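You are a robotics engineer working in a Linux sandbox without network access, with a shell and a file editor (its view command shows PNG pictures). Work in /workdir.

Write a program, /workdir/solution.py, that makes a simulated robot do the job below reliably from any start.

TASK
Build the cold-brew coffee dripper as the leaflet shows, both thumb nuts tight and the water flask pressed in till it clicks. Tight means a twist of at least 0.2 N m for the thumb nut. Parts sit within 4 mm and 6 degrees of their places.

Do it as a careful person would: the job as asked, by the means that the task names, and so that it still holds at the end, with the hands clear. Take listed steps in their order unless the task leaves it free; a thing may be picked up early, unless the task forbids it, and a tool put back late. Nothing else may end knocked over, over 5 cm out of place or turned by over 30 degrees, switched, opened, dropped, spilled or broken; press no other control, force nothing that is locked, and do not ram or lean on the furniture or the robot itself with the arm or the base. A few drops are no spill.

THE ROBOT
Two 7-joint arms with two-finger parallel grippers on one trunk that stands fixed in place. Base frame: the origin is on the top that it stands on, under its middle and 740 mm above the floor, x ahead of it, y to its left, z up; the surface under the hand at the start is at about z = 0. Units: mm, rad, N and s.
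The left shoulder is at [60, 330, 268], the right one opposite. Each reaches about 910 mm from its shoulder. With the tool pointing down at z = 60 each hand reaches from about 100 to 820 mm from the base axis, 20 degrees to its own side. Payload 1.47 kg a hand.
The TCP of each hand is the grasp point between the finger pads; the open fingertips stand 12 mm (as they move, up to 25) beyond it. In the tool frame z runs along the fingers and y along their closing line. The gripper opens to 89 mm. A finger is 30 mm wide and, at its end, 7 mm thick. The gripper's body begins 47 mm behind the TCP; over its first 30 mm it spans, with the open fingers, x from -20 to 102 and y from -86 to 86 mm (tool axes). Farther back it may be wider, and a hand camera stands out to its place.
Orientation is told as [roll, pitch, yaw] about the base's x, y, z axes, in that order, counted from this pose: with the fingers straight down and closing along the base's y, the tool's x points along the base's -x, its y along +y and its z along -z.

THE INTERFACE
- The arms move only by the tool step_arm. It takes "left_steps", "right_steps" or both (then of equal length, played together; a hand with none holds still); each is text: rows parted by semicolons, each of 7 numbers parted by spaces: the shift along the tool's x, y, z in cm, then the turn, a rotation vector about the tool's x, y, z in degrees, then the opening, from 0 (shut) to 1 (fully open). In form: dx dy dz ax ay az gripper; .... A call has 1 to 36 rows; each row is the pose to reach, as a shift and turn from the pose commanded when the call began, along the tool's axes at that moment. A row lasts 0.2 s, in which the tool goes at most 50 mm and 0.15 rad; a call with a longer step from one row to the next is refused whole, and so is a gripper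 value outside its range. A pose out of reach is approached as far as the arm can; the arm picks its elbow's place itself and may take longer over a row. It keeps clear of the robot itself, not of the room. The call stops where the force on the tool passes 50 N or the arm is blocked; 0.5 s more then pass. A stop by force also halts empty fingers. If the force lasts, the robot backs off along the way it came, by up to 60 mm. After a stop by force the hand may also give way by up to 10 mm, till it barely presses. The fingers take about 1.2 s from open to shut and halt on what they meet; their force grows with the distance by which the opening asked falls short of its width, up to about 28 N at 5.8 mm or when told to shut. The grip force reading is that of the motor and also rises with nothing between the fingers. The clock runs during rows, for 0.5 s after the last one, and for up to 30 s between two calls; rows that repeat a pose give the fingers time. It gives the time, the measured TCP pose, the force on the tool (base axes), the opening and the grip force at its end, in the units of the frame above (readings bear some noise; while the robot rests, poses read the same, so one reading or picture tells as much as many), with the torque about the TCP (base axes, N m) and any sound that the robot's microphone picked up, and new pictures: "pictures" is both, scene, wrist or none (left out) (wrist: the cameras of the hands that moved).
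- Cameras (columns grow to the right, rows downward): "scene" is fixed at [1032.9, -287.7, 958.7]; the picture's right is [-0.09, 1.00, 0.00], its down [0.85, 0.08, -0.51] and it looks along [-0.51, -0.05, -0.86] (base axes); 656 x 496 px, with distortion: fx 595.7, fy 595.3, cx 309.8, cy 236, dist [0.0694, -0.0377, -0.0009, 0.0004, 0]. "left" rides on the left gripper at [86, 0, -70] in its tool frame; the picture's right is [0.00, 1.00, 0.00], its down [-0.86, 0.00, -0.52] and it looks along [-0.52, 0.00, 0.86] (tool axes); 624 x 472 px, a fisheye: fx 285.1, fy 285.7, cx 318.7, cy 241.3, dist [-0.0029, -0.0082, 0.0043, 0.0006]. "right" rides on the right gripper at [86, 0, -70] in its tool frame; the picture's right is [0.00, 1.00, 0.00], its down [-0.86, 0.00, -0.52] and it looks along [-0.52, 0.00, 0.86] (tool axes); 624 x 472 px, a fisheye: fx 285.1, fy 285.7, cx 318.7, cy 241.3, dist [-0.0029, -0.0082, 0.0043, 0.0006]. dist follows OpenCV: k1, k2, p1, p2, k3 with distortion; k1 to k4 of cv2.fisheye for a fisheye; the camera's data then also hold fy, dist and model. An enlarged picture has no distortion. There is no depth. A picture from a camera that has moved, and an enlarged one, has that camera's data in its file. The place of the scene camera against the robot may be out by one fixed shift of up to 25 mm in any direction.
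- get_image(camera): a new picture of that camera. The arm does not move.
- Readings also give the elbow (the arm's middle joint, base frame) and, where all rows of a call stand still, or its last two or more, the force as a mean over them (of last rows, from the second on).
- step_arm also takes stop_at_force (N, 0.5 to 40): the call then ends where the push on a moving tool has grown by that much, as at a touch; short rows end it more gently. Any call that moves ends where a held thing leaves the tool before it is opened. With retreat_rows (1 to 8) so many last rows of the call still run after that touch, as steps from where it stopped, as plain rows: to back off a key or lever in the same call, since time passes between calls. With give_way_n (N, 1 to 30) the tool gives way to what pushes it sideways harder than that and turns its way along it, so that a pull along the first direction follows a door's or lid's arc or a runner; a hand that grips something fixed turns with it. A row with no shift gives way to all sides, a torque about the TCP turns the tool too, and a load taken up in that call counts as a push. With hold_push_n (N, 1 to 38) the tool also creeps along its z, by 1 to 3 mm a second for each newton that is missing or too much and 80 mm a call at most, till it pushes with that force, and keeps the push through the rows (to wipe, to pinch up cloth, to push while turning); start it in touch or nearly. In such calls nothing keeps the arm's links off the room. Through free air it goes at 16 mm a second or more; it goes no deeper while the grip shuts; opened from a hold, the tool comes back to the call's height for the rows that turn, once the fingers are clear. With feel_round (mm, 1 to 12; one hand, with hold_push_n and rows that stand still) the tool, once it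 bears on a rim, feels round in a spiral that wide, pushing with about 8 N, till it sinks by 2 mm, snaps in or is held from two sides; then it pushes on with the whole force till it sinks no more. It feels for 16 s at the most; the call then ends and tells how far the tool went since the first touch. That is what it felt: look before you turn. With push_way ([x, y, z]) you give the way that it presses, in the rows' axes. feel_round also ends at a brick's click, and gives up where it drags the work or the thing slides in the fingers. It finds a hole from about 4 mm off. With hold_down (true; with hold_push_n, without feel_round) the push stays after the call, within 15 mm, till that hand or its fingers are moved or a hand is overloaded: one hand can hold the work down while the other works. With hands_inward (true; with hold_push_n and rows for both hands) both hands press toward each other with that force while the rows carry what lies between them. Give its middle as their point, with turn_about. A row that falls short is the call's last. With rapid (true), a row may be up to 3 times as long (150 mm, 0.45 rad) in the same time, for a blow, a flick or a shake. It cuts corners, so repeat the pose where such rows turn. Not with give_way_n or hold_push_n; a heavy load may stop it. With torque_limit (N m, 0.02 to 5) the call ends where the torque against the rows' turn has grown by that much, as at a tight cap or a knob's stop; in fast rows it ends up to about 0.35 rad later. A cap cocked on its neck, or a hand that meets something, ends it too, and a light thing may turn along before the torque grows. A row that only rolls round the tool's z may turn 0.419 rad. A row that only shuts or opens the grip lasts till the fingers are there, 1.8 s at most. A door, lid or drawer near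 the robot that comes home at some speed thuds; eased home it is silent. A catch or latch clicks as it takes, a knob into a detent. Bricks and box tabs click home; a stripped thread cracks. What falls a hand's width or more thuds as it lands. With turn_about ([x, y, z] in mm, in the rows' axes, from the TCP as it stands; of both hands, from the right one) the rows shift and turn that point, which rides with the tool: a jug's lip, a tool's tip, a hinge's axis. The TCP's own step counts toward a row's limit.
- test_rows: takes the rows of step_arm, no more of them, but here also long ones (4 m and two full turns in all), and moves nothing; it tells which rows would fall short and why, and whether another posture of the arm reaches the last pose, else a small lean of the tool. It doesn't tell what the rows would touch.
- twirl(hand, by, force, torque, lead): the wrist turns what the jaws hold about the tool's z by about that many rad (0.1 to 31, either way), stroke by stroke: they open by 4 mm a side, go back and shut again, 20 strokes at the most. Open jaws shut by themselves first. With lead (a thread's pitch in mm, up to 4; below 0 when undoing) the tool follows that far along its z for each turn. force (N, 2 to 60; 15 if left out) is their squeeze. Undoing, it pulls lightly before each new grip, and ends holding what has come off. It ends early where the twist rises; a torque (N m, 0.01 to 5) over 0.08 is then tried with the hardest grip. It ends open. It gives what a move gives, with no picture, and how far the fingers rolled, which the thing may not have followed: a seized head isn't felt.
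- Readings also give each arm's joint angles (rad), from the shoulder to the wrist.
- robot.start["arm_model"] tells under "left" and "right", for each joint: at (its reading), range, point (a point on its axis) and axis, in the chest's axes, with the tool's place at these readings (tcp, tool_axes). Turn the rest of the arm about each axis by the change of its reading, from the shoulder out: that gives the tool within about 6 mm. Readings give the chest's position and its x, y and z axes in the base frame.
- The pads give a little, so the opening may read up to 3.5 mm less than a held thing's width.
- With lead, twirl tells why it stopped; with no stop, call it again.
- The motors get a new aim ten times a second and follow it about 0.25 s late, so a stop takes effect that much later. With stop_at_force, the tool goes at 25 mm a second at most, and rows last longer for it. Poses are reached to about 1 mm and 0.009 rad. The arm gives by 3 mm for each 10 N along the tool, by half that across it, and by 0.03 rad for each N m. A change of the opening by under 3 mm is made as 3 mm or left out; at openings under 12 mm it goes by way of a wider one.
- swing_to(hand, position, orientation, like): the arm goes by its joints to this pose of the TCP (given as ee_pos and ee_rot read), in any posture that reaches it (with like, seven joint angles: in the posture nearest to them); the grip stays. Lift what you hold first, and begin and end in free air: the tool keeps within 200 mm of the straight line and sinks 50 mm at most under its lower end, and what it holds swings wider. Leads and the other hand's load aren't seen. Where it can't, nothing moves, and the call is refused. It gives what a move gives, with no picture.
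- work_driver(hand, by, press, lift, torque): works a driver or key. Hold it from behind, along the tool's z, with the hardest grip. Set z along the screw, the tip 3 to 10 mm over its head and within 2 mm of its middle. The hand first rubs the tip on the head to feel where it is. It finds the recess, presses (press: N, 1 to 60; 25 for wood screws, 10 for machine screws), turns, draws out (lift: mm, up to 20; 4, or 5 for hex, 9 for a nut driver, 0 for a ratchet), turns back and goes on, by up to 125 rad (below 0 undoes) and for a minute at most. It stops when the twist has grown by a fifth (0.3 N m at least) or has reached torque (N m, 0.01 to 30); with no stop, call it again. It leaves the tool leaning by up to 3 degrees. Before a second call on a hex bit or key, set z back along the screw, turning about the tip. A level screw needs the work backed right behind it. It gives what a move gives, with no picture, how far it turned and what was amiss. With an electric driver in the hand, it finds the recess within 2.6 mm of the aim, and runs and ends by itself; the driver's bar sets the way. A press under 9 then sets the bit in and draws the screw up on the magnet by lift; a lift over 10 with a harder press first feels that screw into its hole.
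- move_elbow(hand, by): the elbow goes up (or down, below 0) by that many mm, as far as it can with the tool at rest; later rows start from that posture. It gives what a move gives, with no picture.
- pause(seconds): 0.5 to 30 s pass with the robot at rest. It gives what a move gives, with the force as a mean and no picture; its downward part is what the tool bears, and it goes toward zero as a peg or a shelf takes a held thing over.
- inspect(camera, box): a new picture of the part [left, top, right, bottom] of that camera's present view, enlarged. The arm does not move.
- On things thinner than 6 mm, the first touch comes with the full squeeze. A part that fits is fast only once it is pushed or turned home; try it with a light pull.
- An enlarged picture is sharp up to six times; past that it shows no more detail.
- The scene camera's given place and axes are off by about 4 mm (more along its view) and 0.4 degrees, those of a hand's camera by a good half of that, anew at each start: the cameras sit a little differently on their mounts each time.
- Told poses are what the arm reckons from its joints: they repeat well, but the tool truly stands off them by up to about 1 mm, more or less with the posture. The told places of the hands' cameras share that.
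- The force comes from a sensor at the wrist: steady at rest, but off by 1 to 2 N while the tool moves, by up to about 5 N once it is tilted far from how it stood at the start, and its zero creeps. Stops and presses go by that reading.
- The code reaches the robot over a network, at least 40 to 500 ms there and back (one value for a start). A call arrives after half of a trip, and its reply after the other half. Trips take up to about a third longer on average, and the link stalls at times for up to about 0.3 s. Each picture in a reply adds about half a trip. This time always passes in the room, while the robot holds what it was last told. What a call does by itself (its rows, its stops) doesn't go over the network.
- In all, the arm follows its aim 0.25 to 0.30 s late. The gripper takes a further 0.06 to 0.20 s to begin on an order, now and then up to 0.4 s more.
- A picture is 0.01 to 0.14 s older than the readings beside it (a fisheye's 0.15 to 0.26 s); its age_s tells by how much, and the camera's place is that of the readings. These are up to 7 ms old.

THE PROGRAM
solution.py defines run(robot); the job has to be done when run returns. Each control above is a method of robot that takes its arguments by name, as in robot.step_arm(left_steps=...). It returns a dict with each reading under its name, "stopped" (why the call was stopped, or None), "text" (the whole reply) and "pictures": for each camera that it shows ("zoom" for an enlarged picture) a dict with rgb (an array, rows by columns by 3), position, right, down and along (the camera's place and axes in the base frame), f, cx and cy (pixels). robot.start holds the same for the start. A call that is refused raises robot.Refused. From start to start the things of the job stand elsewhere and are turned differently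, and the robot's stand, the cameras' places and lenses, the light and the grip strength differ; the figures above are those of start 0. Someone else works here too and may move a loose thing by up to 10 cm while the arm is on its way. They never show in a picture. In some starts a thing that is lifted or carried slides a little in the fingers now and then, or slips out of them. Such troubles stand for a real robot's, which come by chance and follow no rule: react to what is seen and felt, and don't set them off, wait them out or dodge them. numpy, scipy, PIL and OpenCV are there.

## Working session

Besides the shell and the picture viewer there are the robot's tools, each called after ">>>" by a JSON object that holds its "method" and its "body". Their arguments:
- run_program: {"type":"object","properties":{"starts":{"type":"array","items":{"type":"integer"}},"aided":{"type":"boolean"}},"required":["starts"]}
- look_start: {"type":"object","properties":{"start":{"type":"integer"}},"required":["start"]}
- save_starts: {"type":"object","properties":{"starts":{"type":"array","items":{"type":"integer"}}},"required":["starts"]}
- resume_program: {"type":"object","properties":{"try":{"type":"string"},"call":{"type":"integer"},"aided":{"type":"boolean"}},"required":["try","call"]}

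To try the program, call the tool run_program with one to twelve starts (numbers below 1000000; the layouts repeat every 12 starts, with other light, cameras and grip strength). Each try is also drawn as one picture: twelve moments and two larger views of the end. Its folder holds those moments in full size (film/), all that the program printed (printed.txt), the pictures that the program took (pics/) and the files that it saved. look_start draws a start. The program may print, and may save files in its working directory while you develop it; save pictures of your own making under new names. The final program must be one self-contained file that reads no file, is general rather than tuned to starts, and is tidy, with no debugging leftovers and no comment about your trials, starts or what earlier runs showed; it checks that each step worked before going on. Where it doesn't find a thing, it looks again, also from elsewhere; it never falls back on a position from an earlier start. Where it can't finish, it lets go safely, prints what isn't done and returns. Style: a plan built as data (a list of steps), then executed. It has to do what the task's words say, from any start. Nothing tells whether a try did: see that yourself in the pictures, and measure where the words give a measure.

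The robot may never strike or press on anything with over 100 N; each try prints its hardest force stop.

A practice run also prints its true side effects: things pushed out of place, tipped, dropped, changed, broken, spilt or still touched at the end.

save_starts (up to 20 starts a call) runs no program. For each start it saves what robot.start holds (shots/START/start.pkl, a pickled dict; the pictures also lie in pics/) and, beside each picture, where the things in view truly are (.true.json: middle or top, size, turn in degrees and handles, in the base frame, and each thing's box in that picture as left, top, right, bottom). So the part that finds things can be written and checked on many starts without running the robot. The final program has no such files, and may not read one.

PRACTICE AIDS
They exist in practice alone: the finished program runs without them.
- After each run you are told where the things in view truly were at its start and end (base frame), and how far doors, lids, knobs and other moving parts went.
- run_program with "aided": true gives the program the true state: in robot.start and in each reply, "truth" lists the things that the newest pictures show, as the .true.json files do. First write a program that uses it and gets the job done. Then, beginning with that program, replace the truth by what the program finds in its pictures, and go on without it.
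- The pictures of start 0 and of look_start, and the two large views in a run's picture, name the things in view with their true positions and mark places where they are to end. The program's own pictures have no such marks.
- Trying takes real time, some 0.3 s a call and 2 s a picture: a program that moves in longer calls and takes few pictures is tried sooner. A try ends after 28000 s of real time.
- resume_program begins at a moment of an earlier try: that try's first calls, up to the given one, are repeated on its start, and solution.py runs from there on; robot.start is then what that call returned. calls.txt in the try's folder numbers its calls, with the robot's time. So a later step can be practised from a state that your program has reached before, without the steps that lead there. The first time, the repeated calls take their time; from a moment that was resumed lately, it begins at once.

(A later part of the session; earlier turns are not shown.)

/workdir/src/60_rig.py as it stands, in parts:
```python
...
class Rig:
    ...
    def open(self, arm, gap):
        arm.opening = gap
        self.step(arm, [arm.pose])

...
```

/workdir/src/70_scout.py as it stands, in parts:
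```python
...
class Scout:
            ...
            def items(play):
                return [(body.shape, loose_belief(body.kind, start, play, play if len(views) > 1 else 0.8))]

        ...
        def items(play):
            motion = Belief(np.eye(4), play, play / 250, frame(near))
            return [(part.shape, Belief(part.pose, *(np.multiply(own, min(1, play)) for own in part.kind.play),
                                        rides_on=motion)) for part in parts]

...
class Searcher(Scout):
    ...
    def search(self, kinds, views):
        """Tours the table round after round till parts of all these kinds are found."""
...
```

```bash
cd /workdir && cat src/30_vision* src/20_parts* src/90_plan*
```

```text
# ---------------------------------------------------------------- pictures

TONES = np.log(np.arange(256, dtype=np.float32) + 20)
EDGE_SLOPE = 0.02       # change of tone per pixel at which an edge begins to count
EDGE_SWELL = 0.15       # how far (mm) all of a part's outline may seem moved outwards or inwards


def told_pose(picture):
    axes = np.array([picture["right"], picture["down"], picture["along"]]).T
    return frame(picture["position"], Rotation.from_matrix(axes).as_matrix())


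class View:
    """A picture with the pose of its camera (axes: right, down, along).

    Blinds are (shape, pose, margin) of what stood in the way; grey is the tone of the parts board in this camera.
    """

    def __init__(self, picture, camera, blinds=(), grey=None):
        self.rgb, self.camera, self.blinds, self.grey = picture["rgb"], camera, list(blinds), grey
        self.focal = np.array([picture["f"], picture.get("fy", picture["f"])])
        self.centre = np.array([picture["cx"], picture["cy"]])
        self.model, self.dist = picture.get("model"), picture.get("dist")

    @property
    def eye(self):
        return self.camera[:3, 3]

    def project(self, points):
        p = to_local(self.camera, points)
        off, depth = np.hypot(p[..., 0], p[..., 1]) + 1e-9, np.maximum(p[..., 2], 1e-3)
        if self.model == "fisheye":
            angle = np.arctan2(off, p[..., 2])
            scale = angle * np.polyval([*self.dist[::-1], 1], np.minimum(angle, 1.4) ** 2) / off
        elif self.model:
            scale = np.polyval([self.dist[1], self.dist[0], 1], np.minimum(off / depth, 1) ** 2) / depth
        else:
            scale = 1 / depth
        return p[..., :2] * scale[..., None] * self.focal + self.centre

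    def contains(self, pixels, border=3):
        size = np.array(self.rgb.shape[1::-1])
        inside = np.all((pixels > border) & (pixels < size - 1 - border), -1)
        if self.model == "fisheye":
            inside &= np.linalg.norm(pixels - self.centre, axis=-1) < 300 - border
        return inside

    def shows(self, points, others=()):
        """Which points lie in the picture, covered neither by the hand nor by other bodies."""
        seen = self.contains(self.project(points))
        for shape, pose, margin in [*self.blinds, *others]:
            if seen.any():
                seen[seen] = ~shape.hides(to_local(pose, points[seen]), to_local(pose, self.eye), margin)
        return seen

    def sample(self, image, pixels):
        flat = np.clip(pixels, -9, 9999).reshape(-1, 2).astype(np.float32)
        rows = np.resize(flat, (len(flat) // 1000 + 1, 1000, 2))
        values = cv2.remap(image, rows, None, cv2.INTER_LINEAR, borderMode=cv2.BORDER_REPLICATE)
        return values.reshape(-1, *image.shape[2:])[:len(flat)].reshape(pixels.shape[:-1] + image.shape[2:])

    def smooth(self, sigma):
        return cv2.GaussianBlur(cv2.LUT(self.rgb, TONES), (0, 0), sigma)

    def cover(self, bodies):
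        """A map of the pixels that the hulls of some bodies take."""
        mask = np.zeros(self.rgb.shape[:2], np.uint8)
        for body in bodies:
            pixels = self.project(to_world(body.pose, body.shape.skin(body.shape.reach / 8)))
            cv2.fillConvexPoly(mask, cv2.convexHull(np.clip(pixels, -2e3, 2e3).astype(np.int32)), 1)
        return cv2.dilate(mask, np.ones((5, 5)))

    def match_edges(self, points, tangents, reach):
        """Looks for an edge across each model edge, within reach (mm).

        Gives the direction in space in which each point would have to move, how far (mm),
        the size of a pixel there (mm) and how distinct the edge is (0 to 1).
        """
        rays = unit(points - self.eye)
        normals = unit(np.cross(tangents, rays))
        pixels = self.project(points)
        ahead = unit(self.project(points + 0.1 * tangents) - pixels)
        across = np.stack([-ahead[:, 1], ahead[:, 0]], 1)
        gain = np.sum((self.project(points + 0.1 * normals) - pixels) * across, 1) / 0.1
        gain = np.where(np.abs(gain) < 1e-3, 1e-3, gain)
        span = max(2.5, reach * np.median(np.abs(gain)))
        stride = max(0.5, span / 14)
        steps = np.arange(-np.ceil(span / stride) - 3, np.ceil(span / stride) + 4) * stride
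        image = self.smooth(0.8 if stride < 1 else 1.4 if stride < 2 else 2.4)
        grid = pixels[:, None] + steps[None, :, None] * across[:, None]
        strips = [self.sample(image, grid + k * max(1.5, stride) * ahead[:, None]) for k in (-2, -1, 0, 1, 2)]
        slopes = np.diff(np.mean(strips, 0), axis=1)
        slopes = np.linalg.norm(slopes[:, 1:] + slopes[:, :-1], axis=2) / (2 * stride) * max(1, stride)
        inner, offsets = slopes[:, 1:-1], steps[2:-2]
        peak = (inner >= slopes[:, :-2]) & (inner > slopes[:, 2:])
        distinct = inner ** 2 / (inner ** 2 + EDGE_SLOPE ** 2)
        best = np.argmax(peak * distinct * inner ** 0.25 * np.exp(-(offsets / span) ** 2), 1)
        row = np.arange(len(points))
        left, mid, right = (slopes[row, best + k] for k in range(3))
        found = offsets[best] + stride * np.clip((left - right) / (2 * (left + right - 2 * mid) - 1e-9), -0.5, 0.5)
        usable = peak[row, best] & (np.abs(np.sum(tangents * rays, 1)) < 0.97)
        return normals, found / gain, 1 / np.abs(gain), distinct[row, best] * usable


def visible_edges(shape, pose, view, others, spacing):
    points, tangents = shape.edges(to_local(pose, view.eye), spacing)
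    seen = view.shows(to_world(pose, points), others)
    return points[seen], tangents[seen]


def as_blinds(bodies):
    return [(body.shape, body.pose, 1.0) for body in bodies]


class Belief:
    """A pose to be fitted, and how far (mm, rad) it may be off along and about the axes of a pivot frame.

    A belief may ride on another one, which then stands for a motion of the room.
    """

    def __init__(self, pose, shift, twist, pivot=None, rides_on=None):
        self.pivot, self.rides_on = np.eye(4) if pivot is None else pivot, rides_on
        self.prior = self.centre = pose @ self.pivot
        self.stiffness = np.concatenate([np.broadcast_to(shift, 3), np.broadcast_to(twist, 3)]) ** -2.0

    @property
    def pose(self):
        own = self.centre @ inverse(self.pivot)
        return self.rides_on.pose @ own if self.rides_on else own

    @property
    def departure(self):
        change = inverse(self.prior) @ self.centre
        return np.concatenate([change[:3, 3], turn_vector(change[:3, :3])])

    def nudge(self, step):
        self.centre = self.centre @ frame(step[:3], turn(step[3:]))

    def sway(self, points, normals):
        return sway(self.pose @ self.pivot, points, normals)


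def sway(pose, points, normals):
    """How far points move along their normals as a frame shifts along and turns about its axes."""
    normals = normals @ pose[:3, :3]
    return np.hstack([normals, np.cross(to_local(pose, points), normals)])


def fit(items, views, others, reaches, slack=(), correction=None):
    """Moves the beliefs of (shape, belief) items till their edges lie on those of the views.

    Gives the share of their edges that agree. Slack is how far (mm) each view's camera may be off, and
    correction a belief about the mount that they share; the views are then corrected too.
    """
    plain = [view.camera for view in views]
    slips = [Belief(np.eye(4), play, 1e-4) for play in slack]
    beliefs = [*(belief for _, belief in items), *(belief.rides_on for _, belief in items), correction, *slips]
    beliefs = [belief for belief in dict.fromkeys(beliefs) if belief]
    stiffness = np.concatenate([*(belief.stiffness for belief in beliefs), np.full(len(items), EDGE_SWELL ** -2)])
    for reach in reaches:
        rows = []
        for (i, (shape, belief)), (k, view) in itertools.product(enumerate(items), enumerate(views)):
            pose, cover = belief.pose, [*others, *((s, b.pose, 0.5) for s, b in items if b is not belief)]
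            edges, tangents = visible_edges(shape, pose, view, cover, np.clip(shape.reach / 60, 1.2, 5))
            if len(edges) < 8:
                continue
            points = to_world(pose, edges)
            normals, offsets, pixel, distinct = view.match_edges(points, tangents @ pose[:3, :3].T, reach)
            sways = {b: b.sway(points, normals) for b in (belief, belief.rides_on) if b}
            sways.update({b: -sway(view.camera, points, normals) for b in (correction, *slips[k:k + 1])})
            swell = shape.distance(edges + normals @ pose[:3, :3]) - shape.distance(edges - normals @ pose[:3, :3])
            jacobian = np.hstack([*(sways.get(b, np.zeros((len(points), 6))) for b in beliefs),
                                  np.outer(np.clip(swell, -1, 1), np.arange(len(items)) == i)])
            trust = distinct * min(1, 150 / len(points)) / (0.1 ** 2 + (0.7 * pixel) ** 2)
            rows.append((jacobian, offsets, pixel, distinct, trust))
        if not rows:
            return 0.0
        jacobian, offsets, pixel, distinct, trust = (np.concatenate(column) for column in zip(*rows))
        pull = stiffness * np.concatenate([*(belief.departure for belief in beliefs), np.zeros(len(items))])
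        step = np.zeros(len(stiffness))
        for k in range(8):
            scale = np.maximum(np.hypot(0.5 * pixel, 0.12), reach / 2 * 0.8 ** k)
            weights = trust / (1 + ((offsets - jacobian @ step) / scale) ** 2) ** 2
            step = np.linalg.solve(jacobian.T @ (jacobian * weights[:, None]) + np.diag(stiffness),
                                   jacobian.T @ (weights * offsets) - pull)
        for belief, part in zip(beliefs, step[:-len(items)].reshape(-1, 6)):
            belief.nudge(part)
        for view, camera, slip in zip(views, plain, slips):
            view.camera = camera @ (correction.pose if correction else np.eye(4)) @ slip.pose
    return np.sum(distinct * (np.abs(offsets - jacobian @ step) < np.hypot(0.8 * pixel, 0.3))) / (len(pixel) + 10)


def best_fit(items_with, views, others, plays):
    """Fits items with more and more play (mm) till they agree well; gives the best agreement, and their poses.

    A play that comes again is tried from another first pose.
    """
    best, random = None, np.random.default_rng(0)
    for k, play in enumerate(plays):
        items = items_with(play)
        if play in plays[:k]:
            belief = items[0][1].rides_on or items[0][1]
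            belief.nudge(random.normal(0, 1.2, 6) / np.sqrt(belief.stiffness))
        wide = [reach for reach in (2.5 * play, 1.8 * play, 1.2 * play, 0.7 * play) if reach > 3]
        agreement = fit(items, [copy.copy(view) for view in views] if len(views) > 1 else views, others,
                        (*wide, 3, 2, 1.2, 0.8, 0.5), [0.3] * len(views) if len(views) > 1 else ())
        if not best or agreement > best[0] + 0.04:
            best = agreement, [belief.pose for _, belief in items]
            LOG.keep(items, play)  #DEV
        if agreement > 0.8:
            break
    LOG.fit(views, best[0])  #DEV
    return best


# ---------------------------------------------------------------- the kit (mm; z is up in the finished dripper)


@dataclass(eq=False)
class Kind:
    name: str
    shape: Shape
    colour: str = ""
    folds: int = 0          # equal turns about z; 0 for a round part
    grip: tuple = ()        # lowest z, highest z and width of the stretch that the pads take
    leans: tuple = (0, -15, 15, -30, 30, -45, 45, -60, 60, -75, -90, 90, -135, 135)    # degrees from the tool to -z
    play: tuple = ((0.4, 0.4, 0.3), (0.003, 0.003, 0.004))     # how far (mm, rad) it may stand off its place
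    stands: bool = True     # whether it stays upright on a flat top
    clarity: float = 1.0    # how well its edges show; less for glass


def turned(profile, plain=()):
    return Shape(Lathe(profile, plain=plain))


def block(length, width, x, y, bottom, top):
    return Slab([rectangle(length, width, x, y)], bottom, top)


def ring(inner, outer, bottom, top, centre=(0, 0)):
    return Lathe([(inner, bottom), (outer, bottom), (outer, top), (inner, top)], centre)


SPAN = 75.1
BOARD_TOP = 11.0
SOCKETS = [rectangle(16.8, 16.8, x) for x in (SPAN, -SPAN)]

PLINTH = Kind("plinth", Shape(Slab([rectangle(210, 110, corner=12.5), *SOCKETS], 2, 34), ring(30.15, 34, 34, 38.1)),
              "walnut", 2, play=(1e-3, 1e-5))
POST = Kind("post", Shape(block(16, 16, 0, 0, 0, 122), block(12, 12, 0, 0, 122, 222),
                          Lathe([(0, 222), (3.7, 222), (3.7, 245), (2.7, 246), (0, 246)], plain=(1, 2))),
            "beech", 4, (62, 121, 16), (-45, -55, -65, -90, 75, 90), (0.3, (0.006, 0.006, 0.02)), False)
WIDE_SHELF = Kind("wide shelf", Shape(Slab([shelf_outline(190, 34, 8.5, 37), circle(23.3),
                                            rectangle(13, 13, SPAN), rectangle(13, 13, -SPAN)], 0.3, 10)),
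                  "walnut", 2, (0, 10, 74), (0,))
NARROW_SHELF = Kind("narrow shelf", Shape(Slab([shelf_outline(190, 34, 8.5, 27), circle(13.4),
                                                circle(4.5, SPAN), circle(4.5, -SPAN)], 0.3, 10)),
                    "walnut", 2, (0, 10, 54), (0,))
CARAFE = Kind("carafe", turned([(0, 0), (27, 0), (29, 2), (29, 51), (22, 69), (24, 77), (24, 79), (22, 79),
                                (20, 69), (27, 51), (27, 4), (0, 4)], plain=(1, 3, 4, 5, 7, 8, 9, 10)),
              "green", 0, (3, 51, 58), clarity=0.75)
GLASS = Kind("grounds glass", turned([(0, 0), (21.3, 0), (22.5, 1.4), (22.5, 22), (27.5, 22), (27.5, 70), (25, 70),
                                      (25, 45.1), (0, 45.1)], plain=(1,)),
             "coffee", 0, (22, 70, 55), clarity=0.85)
SIEVE = Kind("sieve", turned([(0, 0), (22.9, 0), (22.9, 2.7), (22.1, 3.1), (3, 3.1), (3, 24), (8, 24), (8, 39),
                              (7, 40), (0, 40)], plain=(2,)),
             "steel", 0, (24, 39, 16))
NUT = Kind("thumb nut", turned([(4.25, 0), (9, 0), (9, 4), (13.6, 4), (13.6, 16), (4.25, 16)]),
           "brass", 0, (4, 16, 27), (0, -20, 20, -40, 40, -62, 62, -90, 90, -118, 118, 180))
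VALVE = Kind("valve", turned([(0, 0), (1.4, 0), (3, 9), (12.7, 9), (12.7, 28), (20.75, 28), (20.75, 46), (16.3, 46),
                              (15.4, 45), (15.4, 32), (0, 32)], plain=(2, 9)),
             "brass", 0, (28, 46, 41.5), stands=False)
FLASK = Kind("flask", turned([(0, 0), (14.2, 0), (15, 0.8), (15, 16.7), (29, 27.8), (29, 85), (26.5, 85), (26.5, 30),
                              (0, 30)], plain=(1, 7)),
             "blue", 0, (28, 85, 58), clarity=0.82)
LID = Kind("lid", turned([(0, 0), (25.8, 0), (25.8, 7), (29, 7), (29, 12), (28, 13), (7.9, 13), (10, 28), (8, 30),
                          (0, 30)], plain=(1, 2, 5)),
           "walnut", 0, (15, 29, 20))

TALL_HOLDER, LOW_HOLDER = (300, -110), (300, -25)
TABLE = Kind("table", Shape(Ground()))
BOARD = Kind("parts board", Shape(block(740, 340, 0, 0, 0, BOARD_TOP)), "grey", 2)
FIXTURES = Kind("rails and holders",
                Shape(block(10, 115, -100, -92.5, BOARD_TOP, 19), block(10, 115, 60, -92.5, BOARD_TOP, 21),
                      block(180, 10, -255, 95, BOARD_TOP, 19), block(180, 10, -255, -15, BOARD_TOP, 19),
                      ring(13.4, 19, BOARD_TOP, 39, TALL_HOLDER), ring(15.8, 22, BOARD_TOP, 23, LOW_HOLDER)),
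                "", 1)
LEAFLET = Kind("leaflet", Shape(Taper((0, -210, 210, -99, -93), (267, -210, 210, 37, 43)),
                                Taper((0, -210, 210, -97, 97), (6, -210, 210, -97, 97))), "paper", 1)
SHEETS = {BOARD: ((-370, -170, BOARD_TOP), (740, 0, 0), (0, 340, 0)),     # a corner and the sides of the big face
          LEAFLET: ((-210, -99, 0), (420, 0, 0), (0, 136, 267))}
MAST = Kind("mast", Shape(Lathe([(0, 0), (52, 0), (52, 55), (42, 75), (30, 100), (0, 100)]),
                          block(190, 56, -12, 0, 100, 130), Taper((130, -22, 20, -18, 18), (900, -140, 20, -18, 18))))
STAND = Kind("arm base", turned([(0, 0), (63, 0), (63, 12), (46, 12), (46, 320), (0, 320)]))

BERTH = Kind("room round an arm's base that the robot keeps its hands out of",
             turned([(0, 0), (86, 0), (86, 92), (72, 118), (72, 320), (0, 320)]))
FENCE = Kind("room that the cameras don't search",
             Shape(Slab([rectangle(3000, 3000), rectangle(1600, 1580, 400)], 0, 900)))
BEYOND = Kind("room far from the board, where other furniture may stand",
              Shape(Slab([rectangle(3000, 3000), rectangle(1800, 1140)], 0, 190)))
HAZE = Kind("room that unseen things may take",
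            Shape(Slab([rectangle(2400, 2400), circle(250, 60, y=330), circle(250, 60, y=-330)], 0, 290)))
CROWD = Kind("room that unseen parts may take", Shape(block(1000, 620, 0, 0, 0, 90)))


@dataclass(eq=False)
class Body:
    kind: Kind
    pose: np.ndarray
    home: np.ndarray = None     # its pose on the plinth, once it is part of the dripper

    @property
    def shape(self):
        return self.kind.shape

    @property
    def middle(self):
        return to_world(self.pose, self.shape.middle)

    @property
    def tilt(self):
        return angle_between(self.pose[:3, 2], Z)


def gaps(points, bodies, limit=28.0):
    """Distances from points to the nearest of the bodies; limit where that is farther."""
    flat = points.reshape(-1, 3)
    least = np.full(len(flat), float(limit))
    low, high = flat.min(0), flat.max(0)
    for body in bodies:
        corners = to_world(body.pose, body.shape.corners)
        start, end = corners.min(0) - limit, corners.max(0) + limit
        if np.all(start < high) and np.all(end > low):
            near = np.flatnonzero(np.all((flat > start) & (flat < end), 1))
            least[near] = np.minimum(least[near], body.shape.distance(to_local(body.pose, flat[near])))
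    return least.reshape(points.shape[:-1])


# ---------------------------------------------------------------- the plan

POSTS = ("first post", "second post")
PLAN = [
    Survey((NARROW_SHELF, WIDE_SHELF, POST, POST, FLASK, LID, GLASS, CARAFE, VALVE, NUT, NUT, SIEVE)),
    Fit("first post", POST, ("plinth",), (SPAN, 0, 8), entry=26, gate=26),
    Fit("second post", POST, ("plinth",), (-SPAN, 0, 8), entry=26, gate=26),
    Fit("carafe", CARAFE, ("plinth",), (0, 0, 34), entry=4, gate=4),
    Fit("wide shelf", WIDE_SHELF, POSTS, (0, 0, 121.9), entry=124, gate=100),
    Fit("grounds glass", GLASS, ("wide shelf",), (0, 0, -12), entry=22, gate=22),
    Fit("sieve", SIEVE, ("grounds glass",), (0, 0, 45.1), entry=25, gate=25),
    Fit("narrow shelf", NARROW_SHELF, POSTS, (0, 0, 221.9), entry=24, gate=24),
    Fit("first nut", NUT, POSTS[:1], (0, 0, 232), entry=14, gate=14, rest=9),
    Tighten("first nut", 0.3, "tighten the first nut"),
    Fit("second nut", NUT, POSTS[1:], (0, 0, 232), entry=14, gate=14, rest=9),
    Tighten("second nut", 0.3, "tighten the second nut"),
    Tighten("first nut", 0.3, "make sure that the first nut is still tight"),
    Fit("valve", VALVE, ("narrow shelf",), (0, 0, -18), entry=28, gate=19),
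    Fit("flask", FLASK, ("valve",), (0, 0, 32), entry=14, gate=14, rest=1.5),
    Press("flask", (22, 32, 40, 50), "press the flask in"),
    Fit("lid", LID, ("flask",), (0, 0, 78), entry=7, gate=7),
]


def run(robot):
    builder = Builder(robot, PLAN)
    LOG.rig = builder.rig  #DEV
    left = builder.carry_out()
    LOG.save()  #DEV
    print("Not done: " + "; ".join(step.title for step in left) if left else "The dripper is built.")
```

View /workdir/pics/m.png

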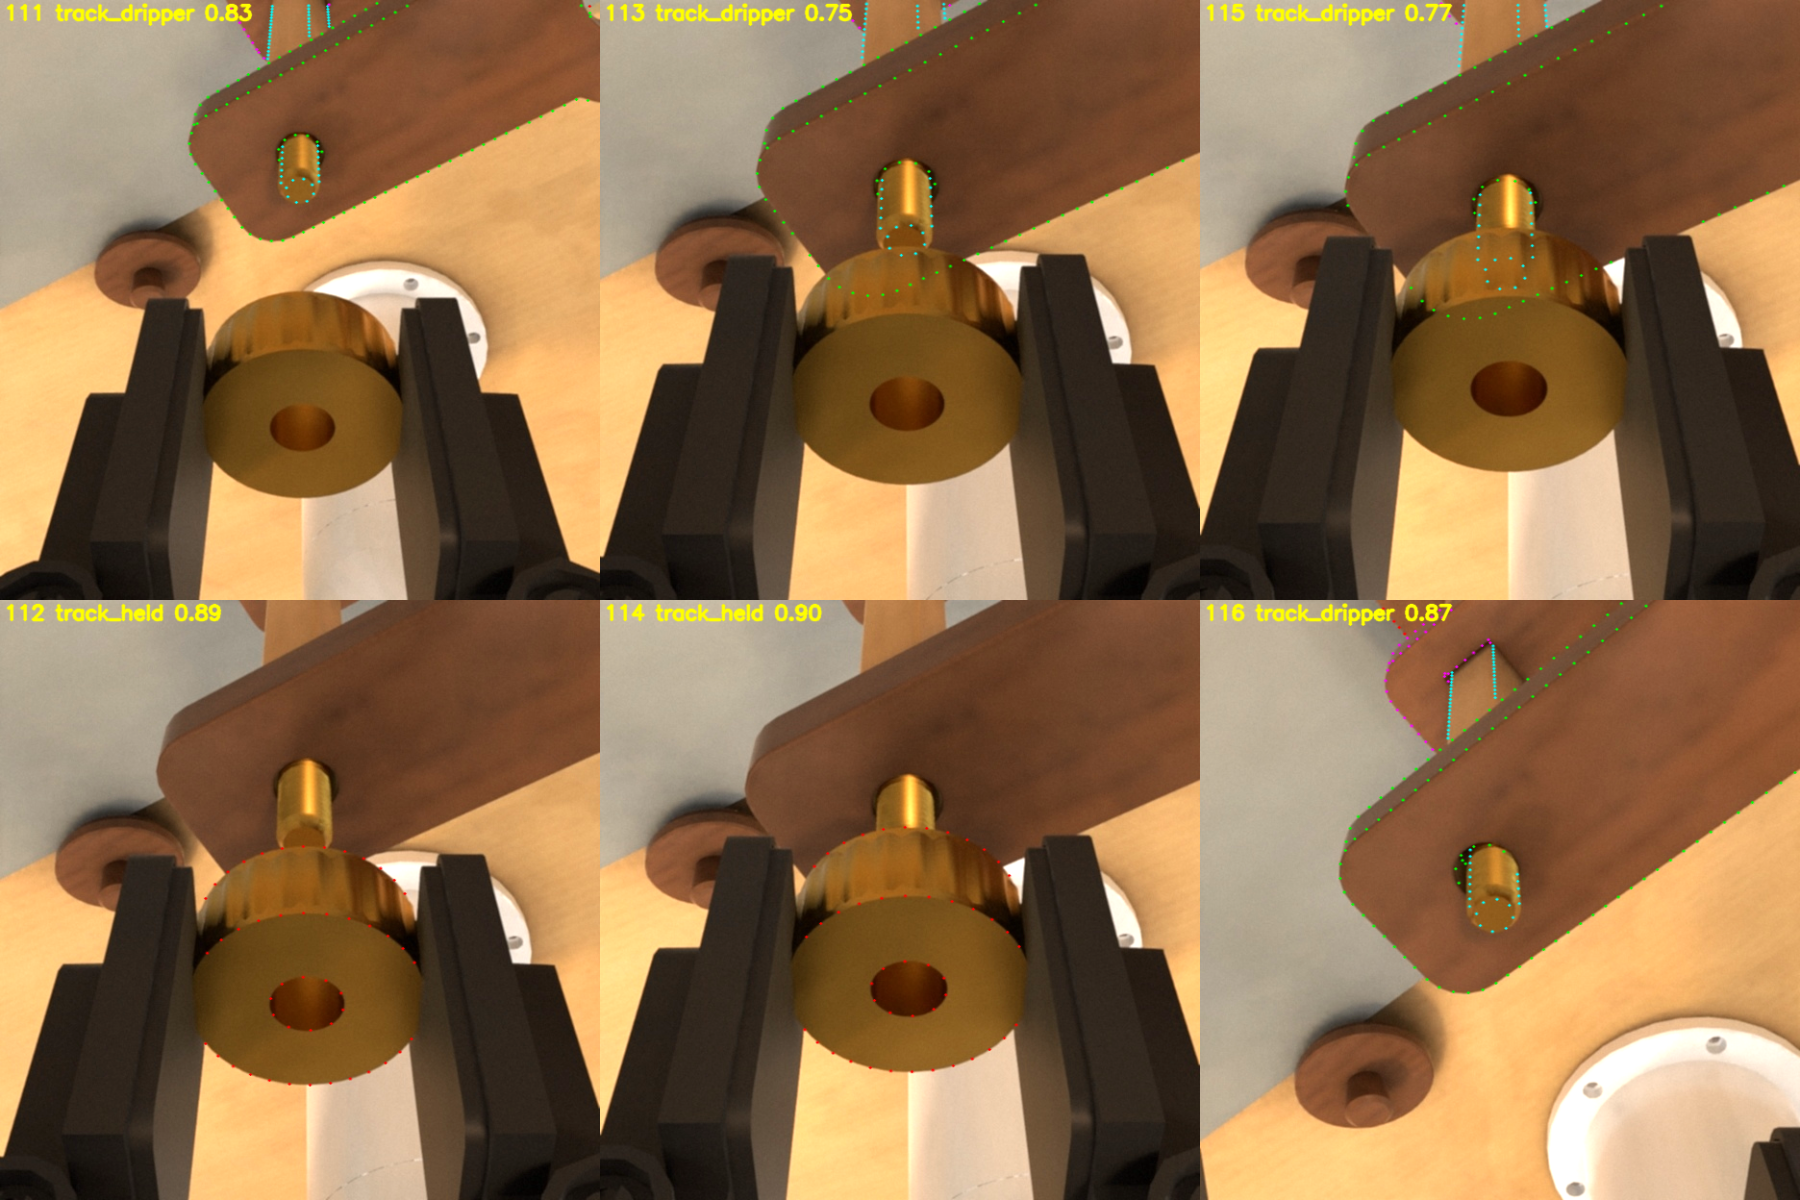

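```bash
cd /workdir && cat > dev/st2.py <<'E'
import re,glob,sys,collections
import numpy as np
rows=collections.defaultdict(list)
for d in sorted(sum((glob.glob(f'/workdir/runs/{r}_start*') for r in sys.argv[1:]),[])):
    try: T=open(d+'/log.txt').read().split('\n')
    except: continue
    step=None; cur=[]
    def flush():
        global cur
        if cur: rows[step].append((d.split('/')[-1],cur))
        cur=[]
    last=''
    for l in T:
        if l.startswith('====='): flush(); step=l[6:]
        if 'track_dripper' in l: last=re.search(r'\| (\S+ p\S+)',l).group(1)
        if l.startswith('   miss'):
            v=[float(x) for x in re.search(r'\[(.*?)\]',l).group(1).split()]; h=float(re.search(r'h (\S+)',l).group(1))
            cur.append(('m',v,h,last))
        if l.startswith('   stop at'): cur.append(('s',float(l.split()[2])))
        if 'feel_round' in l:
            m=re.search(r'first touch: \[(.*?)\]',l); cur.append(('f',m.group(1) if m else None))
        if l.startswith('SETBACK'): cur.append(('X',l[8:50]))
    flush()
import pickle; pickle.dump(dict(rows),open('/tmp/rows.pkl','wb'))
for step,R in rows.items():
    if not step or not step.startswith('set in'): continue
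    m2=[];m3=[];felt=[]
    for run,cur in R:
        ms=[c for c in cur if c[0]=='m']
        if len(ms)>=3: m2.append(np.hypot(*ms[1][1][:2])); m3.append(np.hypot(*ms[2][1][:2]))
        if any(c[0]=='f' for c in cur): felt.append((run,cur))
    print(step,len(R),'m2',np.percentile(m2,[50,90,100]).round(2),'m3',np.percentile(m3,[50,90,100]).round(2),'felt',len(felt))
    if 'carafe' in step: continue
    for run,cur in felt:
        print('    ',run,' '.join((f"m{np.hypot(*c[1][:2]):.1f}({c[3]})" if c[0]=='m' else f"s{c[1]:.1f}" if c[0]=='s' else f"f[{c[1]}]" if c[0]=='f' else c[1]) for c in cur))
E
python3 dev/st2.py 021 022 026 027
```

```text
set in the first post 31 m2 [0.52 0.83 1.85] m3 [0.53 0.81 0.96] felt 8
     021_start28 m1.5(0.93 p1.2) m0.8(0.90 p1.2) m0.9(0.90 p1.2) s25.5 f[0.8, -1.0, -26.0] s-0.2
     021_start36 m1.6(0.94 p1.2) m0.5(0.92 p1.2) m0.2(0.90 p1.2) s25.2 f[1.9, 3.0, -1.0] s24.7 f[-2.2, 0.6, -1.0] s23.7 f[-1.4, -1.3, -0.7] s22.8 m1.4(0.94 p1.2) m0.6(0.93 p1.2) m0.0(0.90 p1.2) s25.4 f[-1.1, -0.8, -26.0] s-0.4
     021_start38 m0.1(0.93 p1.2) m0.2(0.92 p1.2) m0.2(0.89 p1.2) s25.6 f[-1.2, -1.0, -25.9] s-0.3
     021_start39 m1.4(0.93 p1.2) m1.4(0.86 p1.2) m0.5(0.85 p1.2) s25.9 f[0.0, -0.5, -26.2] s-0.0
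     021_start45 m1.9(0.94 p1.2) m1.9(0.93 p1.2) m1.0(0.91 p1.2) s24.7 f[-2.8, 0.3, -0.5] s24.0 f[1.8, -2.0, -26.7] s-2.4
     022_start34 m1.1(0.92 p1.2) m0.6(0.91 p0.5) m0.2(0.87 p0.2) s25.8 f[0.3, -1.2, -26.0] s-0.2
     027_start49 m0.6(0.92 p1.2) m0.8(0.85 p0.5) m0.8(0.77 p0.2) s26.8 f[-1.0, 0.8, -25.9] s0.7
     027_start60 m0.3(0.93 p1.2) m0.4(0.93 p0.5) m0.6(0.93 p0.2) s24.8 f[-1.9, 0.6, -0.2] s-0.4
set in the second post 31 m2 [0.64 1.23 1.93] m3 [0.46 0.93 1.33] felt 8
     021_start28 m1.1(0.90 p1.2) m1.2(0.90 p1.2) m0.8(0.90 p1.2) s24.7 f[-0.9, -2.2, -25.9] s-0.8
     021_start31 m2.2(0.89 p1.2) m0.7(0.88 p1.2) m0.6(0.88 p1.2) s26.5 f[0.1, 1.7, -21.5] s5.0 f[-6.1, -3.3, -4.1] s0.7
     021_start36 m1.4(0.89 p1.2) m0.8(0.91 p1.2) m0.6(0.90 p1.2) s25.3 f[-1.4, -2.2, -26.1] s-0.5
     021_start45 m3.3(0.88 p1.2) m1.0(0.92 p1.2) m0.8(0.89 p1.2) s24.1 f[0.3, -1.1, -26.3] s-1.7
     022_start37 m1.2(0.81 p1.2) m1.1(0.83 p0.5) m0.4(0.84 p0.2) s25.5 f[-1.0, -0.9, -0.3] s-0.5
     027_start54 m0.4(0.87 p1.2) m0.0(0.87 p0.5) m0.7(0.87 p0.2) s26.8 f[1.8, 1.6, -25.9] s1.1
     027_start60 m1.2(0.92 p1.2) m0.1(0.92 p0.5) m0.7(0.92 p0.2) s25.7 f[-1.6, 0.1, -26.1] s-0.1
     027_start74 m1.3(0.86 p1.2) m0.3(0.84 p0.5) m0.5(0.85 p0.2) s26.5 f[1.1, 1.4, -25.9] s0.6
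set in the carafe 46 m2 [1.22 2.72 4.56] m3 [0.95 2.14 2.4 ] felt 26
set in the wide shelf 32 m2 [0.58 1.05 1.2 ] m3 [0.35 0.72 0.89] felt 2
     021_start45 m54.3(0.64 p1.2) m0.7(0.61 p1.2) m0.4(0.65 p1.2) s92.8 f[None] s-0.1
     026_start62 m55.4(0.72 p7) m1.2(0.72 p0.5) m0.3(0.73 p0.2) s100.6 f[-4.0, 2.1, -80.1] s0.8
set in the grounds glass 32 m2 [0.62 1.13 1.71] m3 [0.38 0.7  0.91] felt 1
     027_start54 m1.2(0.87 p1.2) m1.7(0.93 p0.5) m0.5(0.93 p0.2) s3.3 f[-2.0, -0.4, -0.9] s2.3
set in the sieve 31 m2 [0.49 0.98 1.69] m3 [0.38 0.79 0.96] felt 0
set in the narrow shelf 30 m2 [0.53 0.93 1.38] m3 [0.45 0.73 0.86] felt 0
set in the first nut 45 m2 [0.41 0.81 1.01] m3 [0.41 0.96 2.23] felt 1
     027_start65 m0.6(0.83 p1.2) m0.4(0.75 p0.5) m2.2(0.77 p1.2) s16.8 f[-1.7, 2.1, -0.1] s12.7 f[-1.9, 1.6, -0.1] s9.1
set in the second nut 43 m2 [0.77 1.43 1.55] m3 [0.53 1.43 2.46] felt 4
     021_start31 m0.5(0.85 p1.2) m0.7(0.89 p1.2) m2.2(0.87 p1.2) s15.4 f[-1.7, 2.4, 0.0] s15.2 f[-1.5, 1.2, 0.0] s15.0 f[-2.1, 2.1, 0.0] s14.8 m0.5(0.90 p1.2) m1.2(0.89 p1.2) m0.8(0.89 p1.2) s8.8
     021_start42 m1.5(0.84 p1.2) m0.9(0.87 p1.2) m1.7(0.93 p1.2) s16.0 f[2.1, 1.3, -7.1] s8.7
     026_start69 m0.5(0.85 p1.2) m0.8(0.81 p0.5) m0.6(0.82 p1.2) s15.9 f[0.9, 1.4, 0.0] s8.9
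     027_start49 m0.5(0.81 p1.2) m0.3(0.86 p1.2) m1.4(0.84 p1.2) s15.6 f[1.1, -1.2, -6.5] s9.0
set in the valve 35 m2 [0.55 0.87 1.29] m3 [0.49 0.93 1.33] felt 1
     026_start53 m1.5(0.93 p1.2) m0.5(0.88 p0.5) m0.7(0.85 p0.2) s18.8 f[0.0, -2.3, -0.1] s0.4
set in the flask 37 m2 [0.5  0.95 1.37] m3 [0.44 0.73 1.01] felt 0
set in the lid 40 m2 [0.37 0.94 1.11] m3 [0.36 0.59 1.51] felt 0
```

```bash
cd /workdir && cat > dev/st3.py <<'E'
import re,glob,sys,collections
import numpy as np
rows=collections.defaultdict(list)
for d in sorted(sum((glob.glob(f'/workdir/runs/{r}_start*') for r in sys.argv[1:]),[])):
    try: T=open(d+'/log.txt').read().split('\n')
    except: continue
    step=None; cur=[]; pos=None; stop=None
    def flush():
        global cur,stop
        if len(cur)>=3 and stop is not None: rows[step].append((d.split('/')[-1],[c[0]-stop for c in cur[-3:]],[c[1] for c in cur[-3:]]))
        cur=[]; stop=None
    for l in T:
        if l.startswith('====='): flush(); step=l[6:]
        m=re.search(r'-> \[(\S+), (\S+), (\S+)\]',l)
        if m: pos=[float(x) for x in m.groups()]
        if 'track_dripper' in l: last=re.search(r'\| (\S+ p\S+)',l).group(1)
        if l.startswith('   miss'):
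            h=float(re.search(r'h (\S+)',l).group(1)); cur.append((pos[2]-h,last))
        if l.startswith('   stop at'): stop=pos[2]
    flush()
for step,R in rows.items():
    A=np.array([r[1] for r in R]); med=np.median(A,0)
    print(step,len(R),'med',med.round(2),'sd',A.std(0).round(2),'max',np.abs(A-med).max(0).round(2))
    if 'nut' in step:
        for r in R: print('    ',r[0],(np.array(r[1])+9).round(1),r[2])
E
python3 dev/st3.py 021 022 026 027
```

```text
set in the first post 31 med [-0.16 -0.17 -0.04] sd [0.66 0.49 0.64] max [2.33 2.02 2.88]
set in the second post 31 med [-0.06 -0.26 -0.24] sd [0.5  0.49 0.57] max [1.16 1.73 2.4 ]
set in the carafe 32 med [-0.61 -0.41 -0.36] sd [1.29 1.06 1.01] max [3.31 2.75 3.05]
set in the wide shelf 30 med [-0.71 -0.65 -0.61] sd [0.37 0.3  0.36] max [1.15 0.56 1.29]
set in the grounds glass 30 med [-0.41 -0.73 -0.81] sd [0.72 0.43 0.43] max [3.26 1.7  1.81]
set in the sieve 30 med [-0.19 -0.29 -0.26] sd [0.38 0.43 0.34] max [0.83 1.95 0.81]
set in the narrow shelf 30 med [-0.8  -0.81 -0.85] sd [0.57 0.48 0.55] max [1.19 1.13 1.19]
set in the first nut 30 med [-8.69 -8.73 -8.9 ] sd [0.52 0.4  0.37] max [1.25 1.03 0.74]
     021_start28 [ 0.1 -0.1 -0.1] ['0.91 p1.2', '0.89 p1.2', '0.88 p1.2']
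     021_start31 [ 0.1  0.  -0.6] ['0.84 p1.2', '0.78 p1.2', '0.81 p1.2']
     021_start36 [0.5 0.1 0.2] ['0.92 p1.2', '0.87 p1.2', '0.81 p1.2']
     021_start38 [0.1 0.4 0. ] ['0.88 p1.2', '0.89 p1.2', '0.91 p1.2']
     021_start39 [ 0.3  0.4 -0.1] ['0.92 p1.2', '0.84 p1.2', '0.77 p1.2']
     021_start42 [ 0.3 -0.1 -0.2] ['0.91 p1.2', '0.87 p1.2', '0.85 p1.2']
     021_start45 [0.6 0.6 0.1] ['0.88 p1.2', '0.69 p1.2', '0.72 p1.2']
     022_start32 [ 0.2 -0.2 -0.2] ['0.90 p1.2', '0.85 p0.5', '0.80 p0.2']
     022_start34 [0.7 0.7 0.1] ['0.90 p1.2', '0.86 p0.5', '0.84 p0.2']
     022_start35 [-0.6 -0.  -0. ] ['0.90 p3', '0.89 p0.5', '0.84 p0.2']
     022_start37 [-0.5 -0.2 -0.3] ['0.86 p1.2', '0.87 p0.5', '0.88 p0.2']
     022_start48 [0.  0.9 0.8] ['0.88 p1.2', '0.84 p0.5', '0.77 p0.2']
     022_start50 [0.7 0.7 0.4] ['0.91 p1.2', '0.90 p0.5', '0.90 p0.2']
     022_start57 [0.6 0.3 0.4] ['0.86 p1.2', '0.88 p0.5', '0.81 p0.2']
     026_start40 [-0.9  0.3  0.4] ['0.89 p1.2', '0.89 p0.5', '0.87 p0.2']
     026_start43 [-0.3 -0.2 -0.4] ['0.85 p1.2', '0.82 p1.2', '0.80 p1.2']
     026_start44 [0.8 0.8 0.7] ['0.88 p1.2', '0.85 p0.5', '0.81 p0.2']
     026_start46 [0.5 0.2 0.4] ['0.83 p1.2', '0.82 p0.5', '0.74 p0.2']
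     026_start47 [-0.   0.3  0.3] ['0.90 p1.2', '0.74 p0.5', '0.85 p0.2']
     026_start53 [0.9 0.5 0.8] ['0.91 p1.2', '0.89 p0.5', '0.86 p0.2']
     026_start62 [0.1 0.1 0.1] ['0.84 p1.2', '0.82 p0.5', '0.77 p0.2']
     026_start69 [0.5 0.2 0.1] ['0.86 p1.2', '0.88 p0.5', '0.82 p0.2']
     027_start49 [0.7 0.4 0.3] ['0.83 p1.2', '0.81 p0.5', '0.74 p0.2']
     027_start51 [-0.6 -0.7 -0.5] ['0.86 p1.2', '0.86 p0.5', '0.84 p0.2']
     027_start54 [-0.6 -0.3  0. ] ['0.85 p1.2', '0.85 p0.5', '0.76 p0.2']
     027_start56 [ 0.4  0.2 -0. ] ['0.89 p1.2', '0.80 p0.5', '0.84 p1.2']
     027_start60 [0.6 0.3 0.3] ['0.93 p1.2', '0.88 p0.5', '0.82 p0.2']
     027_start65 [ 1.1  1.3 -0.2] ['0.83 p1.2', '0.75 p0.5', '0.77 p1.2']
     027_start74 [0.5 0.5 0.5] ['0.87 p1.2', '0.88 p0.5', '0.87 p0.2']
     027_start81 [-0.6  0.1 -0.5] ['0.85 p1.2', '0.83 p0.5', '0.83 p0.2']
set in the second nut 29 med [-8.29 -8.39 -8.57] sd [0.62 0.46 0.49] max [1.28 1.55 1.74]
     021_start28 [1.  0.7 0.2] ['0.84 p1.2', '0.87 p1.2', '0.88 p1.2']
     021_start31 [0.9 0.5 0.1] ['0.90 p1.2', '0.89 p1.2', '0.89 p1.2']
     021_start36 [0.8 0.6 0.2] ['0.90 p1.2', '0.90 p1.2', '0.91 p1.2']
     021_start38 [0.2 0.8 0.7] ['0.89 p1.2', '0.90 p1.2', '0.88 p1.2']
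     021_start39 [-0.2  0.3  1.1] ['0.91 p1.2', '0.84 p1.2', '0.75 p1.2']
     021_start42 [2.  0.9 0.5] ['0.84 p1.2', '0.87 p1.2', '0.93 p1.2']
     021_start45 [0.7 1.2 1.3] ['0.87 p1.2', '0.83 p1.2', '0.89 p1.2']
     022_start32 [ 0.5  0.1 -0.1] ['0.86 p1.2', '0.84 p0.5', '0.85 p0.2']
     022_start34 [0.  0.6 0.4] ['0.87 p1.2', '0.89 p0.5', '0.89 p0.2']
     022_start35 [-0.1  0.5  0.4] ['0.89 p1.2', '0.93 p0.5', '0.93 p0.2']
     022_start37 [1.1 0.8 0.7] ['0.84 p1.2', '0.81 p0.5', '0.80 p0.2']
     022_start48 [0.7 0.2 0.1] ['0.87 p1.2', '0.89 p0.5', '0.88 p0.2']
     022_start50 [0.9 0.7 0.8] ['0.90 p1.2', '0.90 p0.5', '0.90 p0.2']
     022_start57 [0.9 0.3 1. ] ['0.89 p1.2', '0.87 p0.5', '0.83 p0.2']
     026_start40 [0.9 1.1 0.6] ['0.87 p1.2', '0.87 p0.5', '0.86 p0.2']
     026_start43 [-0.  -0.3  0. ] ['0.89 p1.2', '0.84 p0.5', '0.75 p0.2']
     026_start44 [0.6 0.7 0.6] ['0.93 p1.2', '0.94 p0.5', '0.92 p0.2']
     026_start46 [0.7 1.1 1.1] ['0.88 p1.2', '0.84 p0.5', '0.89 p0.2']
     026_start47 [0.1 0.9 0.4] ['0.89 p1.2', '0.90 p0.5', '0.91 p0.2']
     026_start53 [-0.4  0.4 -0. ] ['0.90 p1.2', '0.92 p0.5', '0.90 p0.2']
     026_start62 [0.7 0.5 0.4] ['0.89 p1.2', '0.83 p0.5', '0.81 p0.2']
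     026_start69 [-0.4 -0.1 -0.1] ['0.85 p1.2', '0.81 p0.5', '0.82 p1.2']
     027_start49 [1.2 0.6 0.3] ['0.81 p1.2', '0.86 p1.2', '0.84 p1.2']
     027_start51 [0.2 0.7 1.2] ['0.88 p1.2', '0.88 p0.5', '0.80 p0.2']
     027_start54 [0.5 1.3 0.9] ['0.89 p1.2', '0.88 p0.5', '0.91 p0.2']
     027_start56 [-0.6  0.2  0.3] ['0.90 p1.2', '0.90 p0.5', '0.91 p0.2']
     027_start60 [0.9 0.6 0.4] ['0.92 p1.2', '0.86 p0.5', '0.80 p0.2']
     027_start74 [1.8 2.2 2.2] ['0.81 p1.2', '0.83 p0.5', '0.83 p0.2']
     027_start81 [1.4 0.7 1. ] ['0.83 p7', '0.69 p0.5', '0.84 p0.2']
set in the valve 27 med [-0.09 -0.28 -0.38] sd [0.58 0.48 0.38] max [1.49 1.39 1.09]
set in the flask 27 med [-1.76 -1.84 -1.8 ] sd [0.41 0.29 0.32] max [0.99 0.67 0.59]
set in the lid 27 med [-0.1  -0.1  -0.18] sd [0.27 0.27 0.36] max [0.52 0.54 1.06]
```

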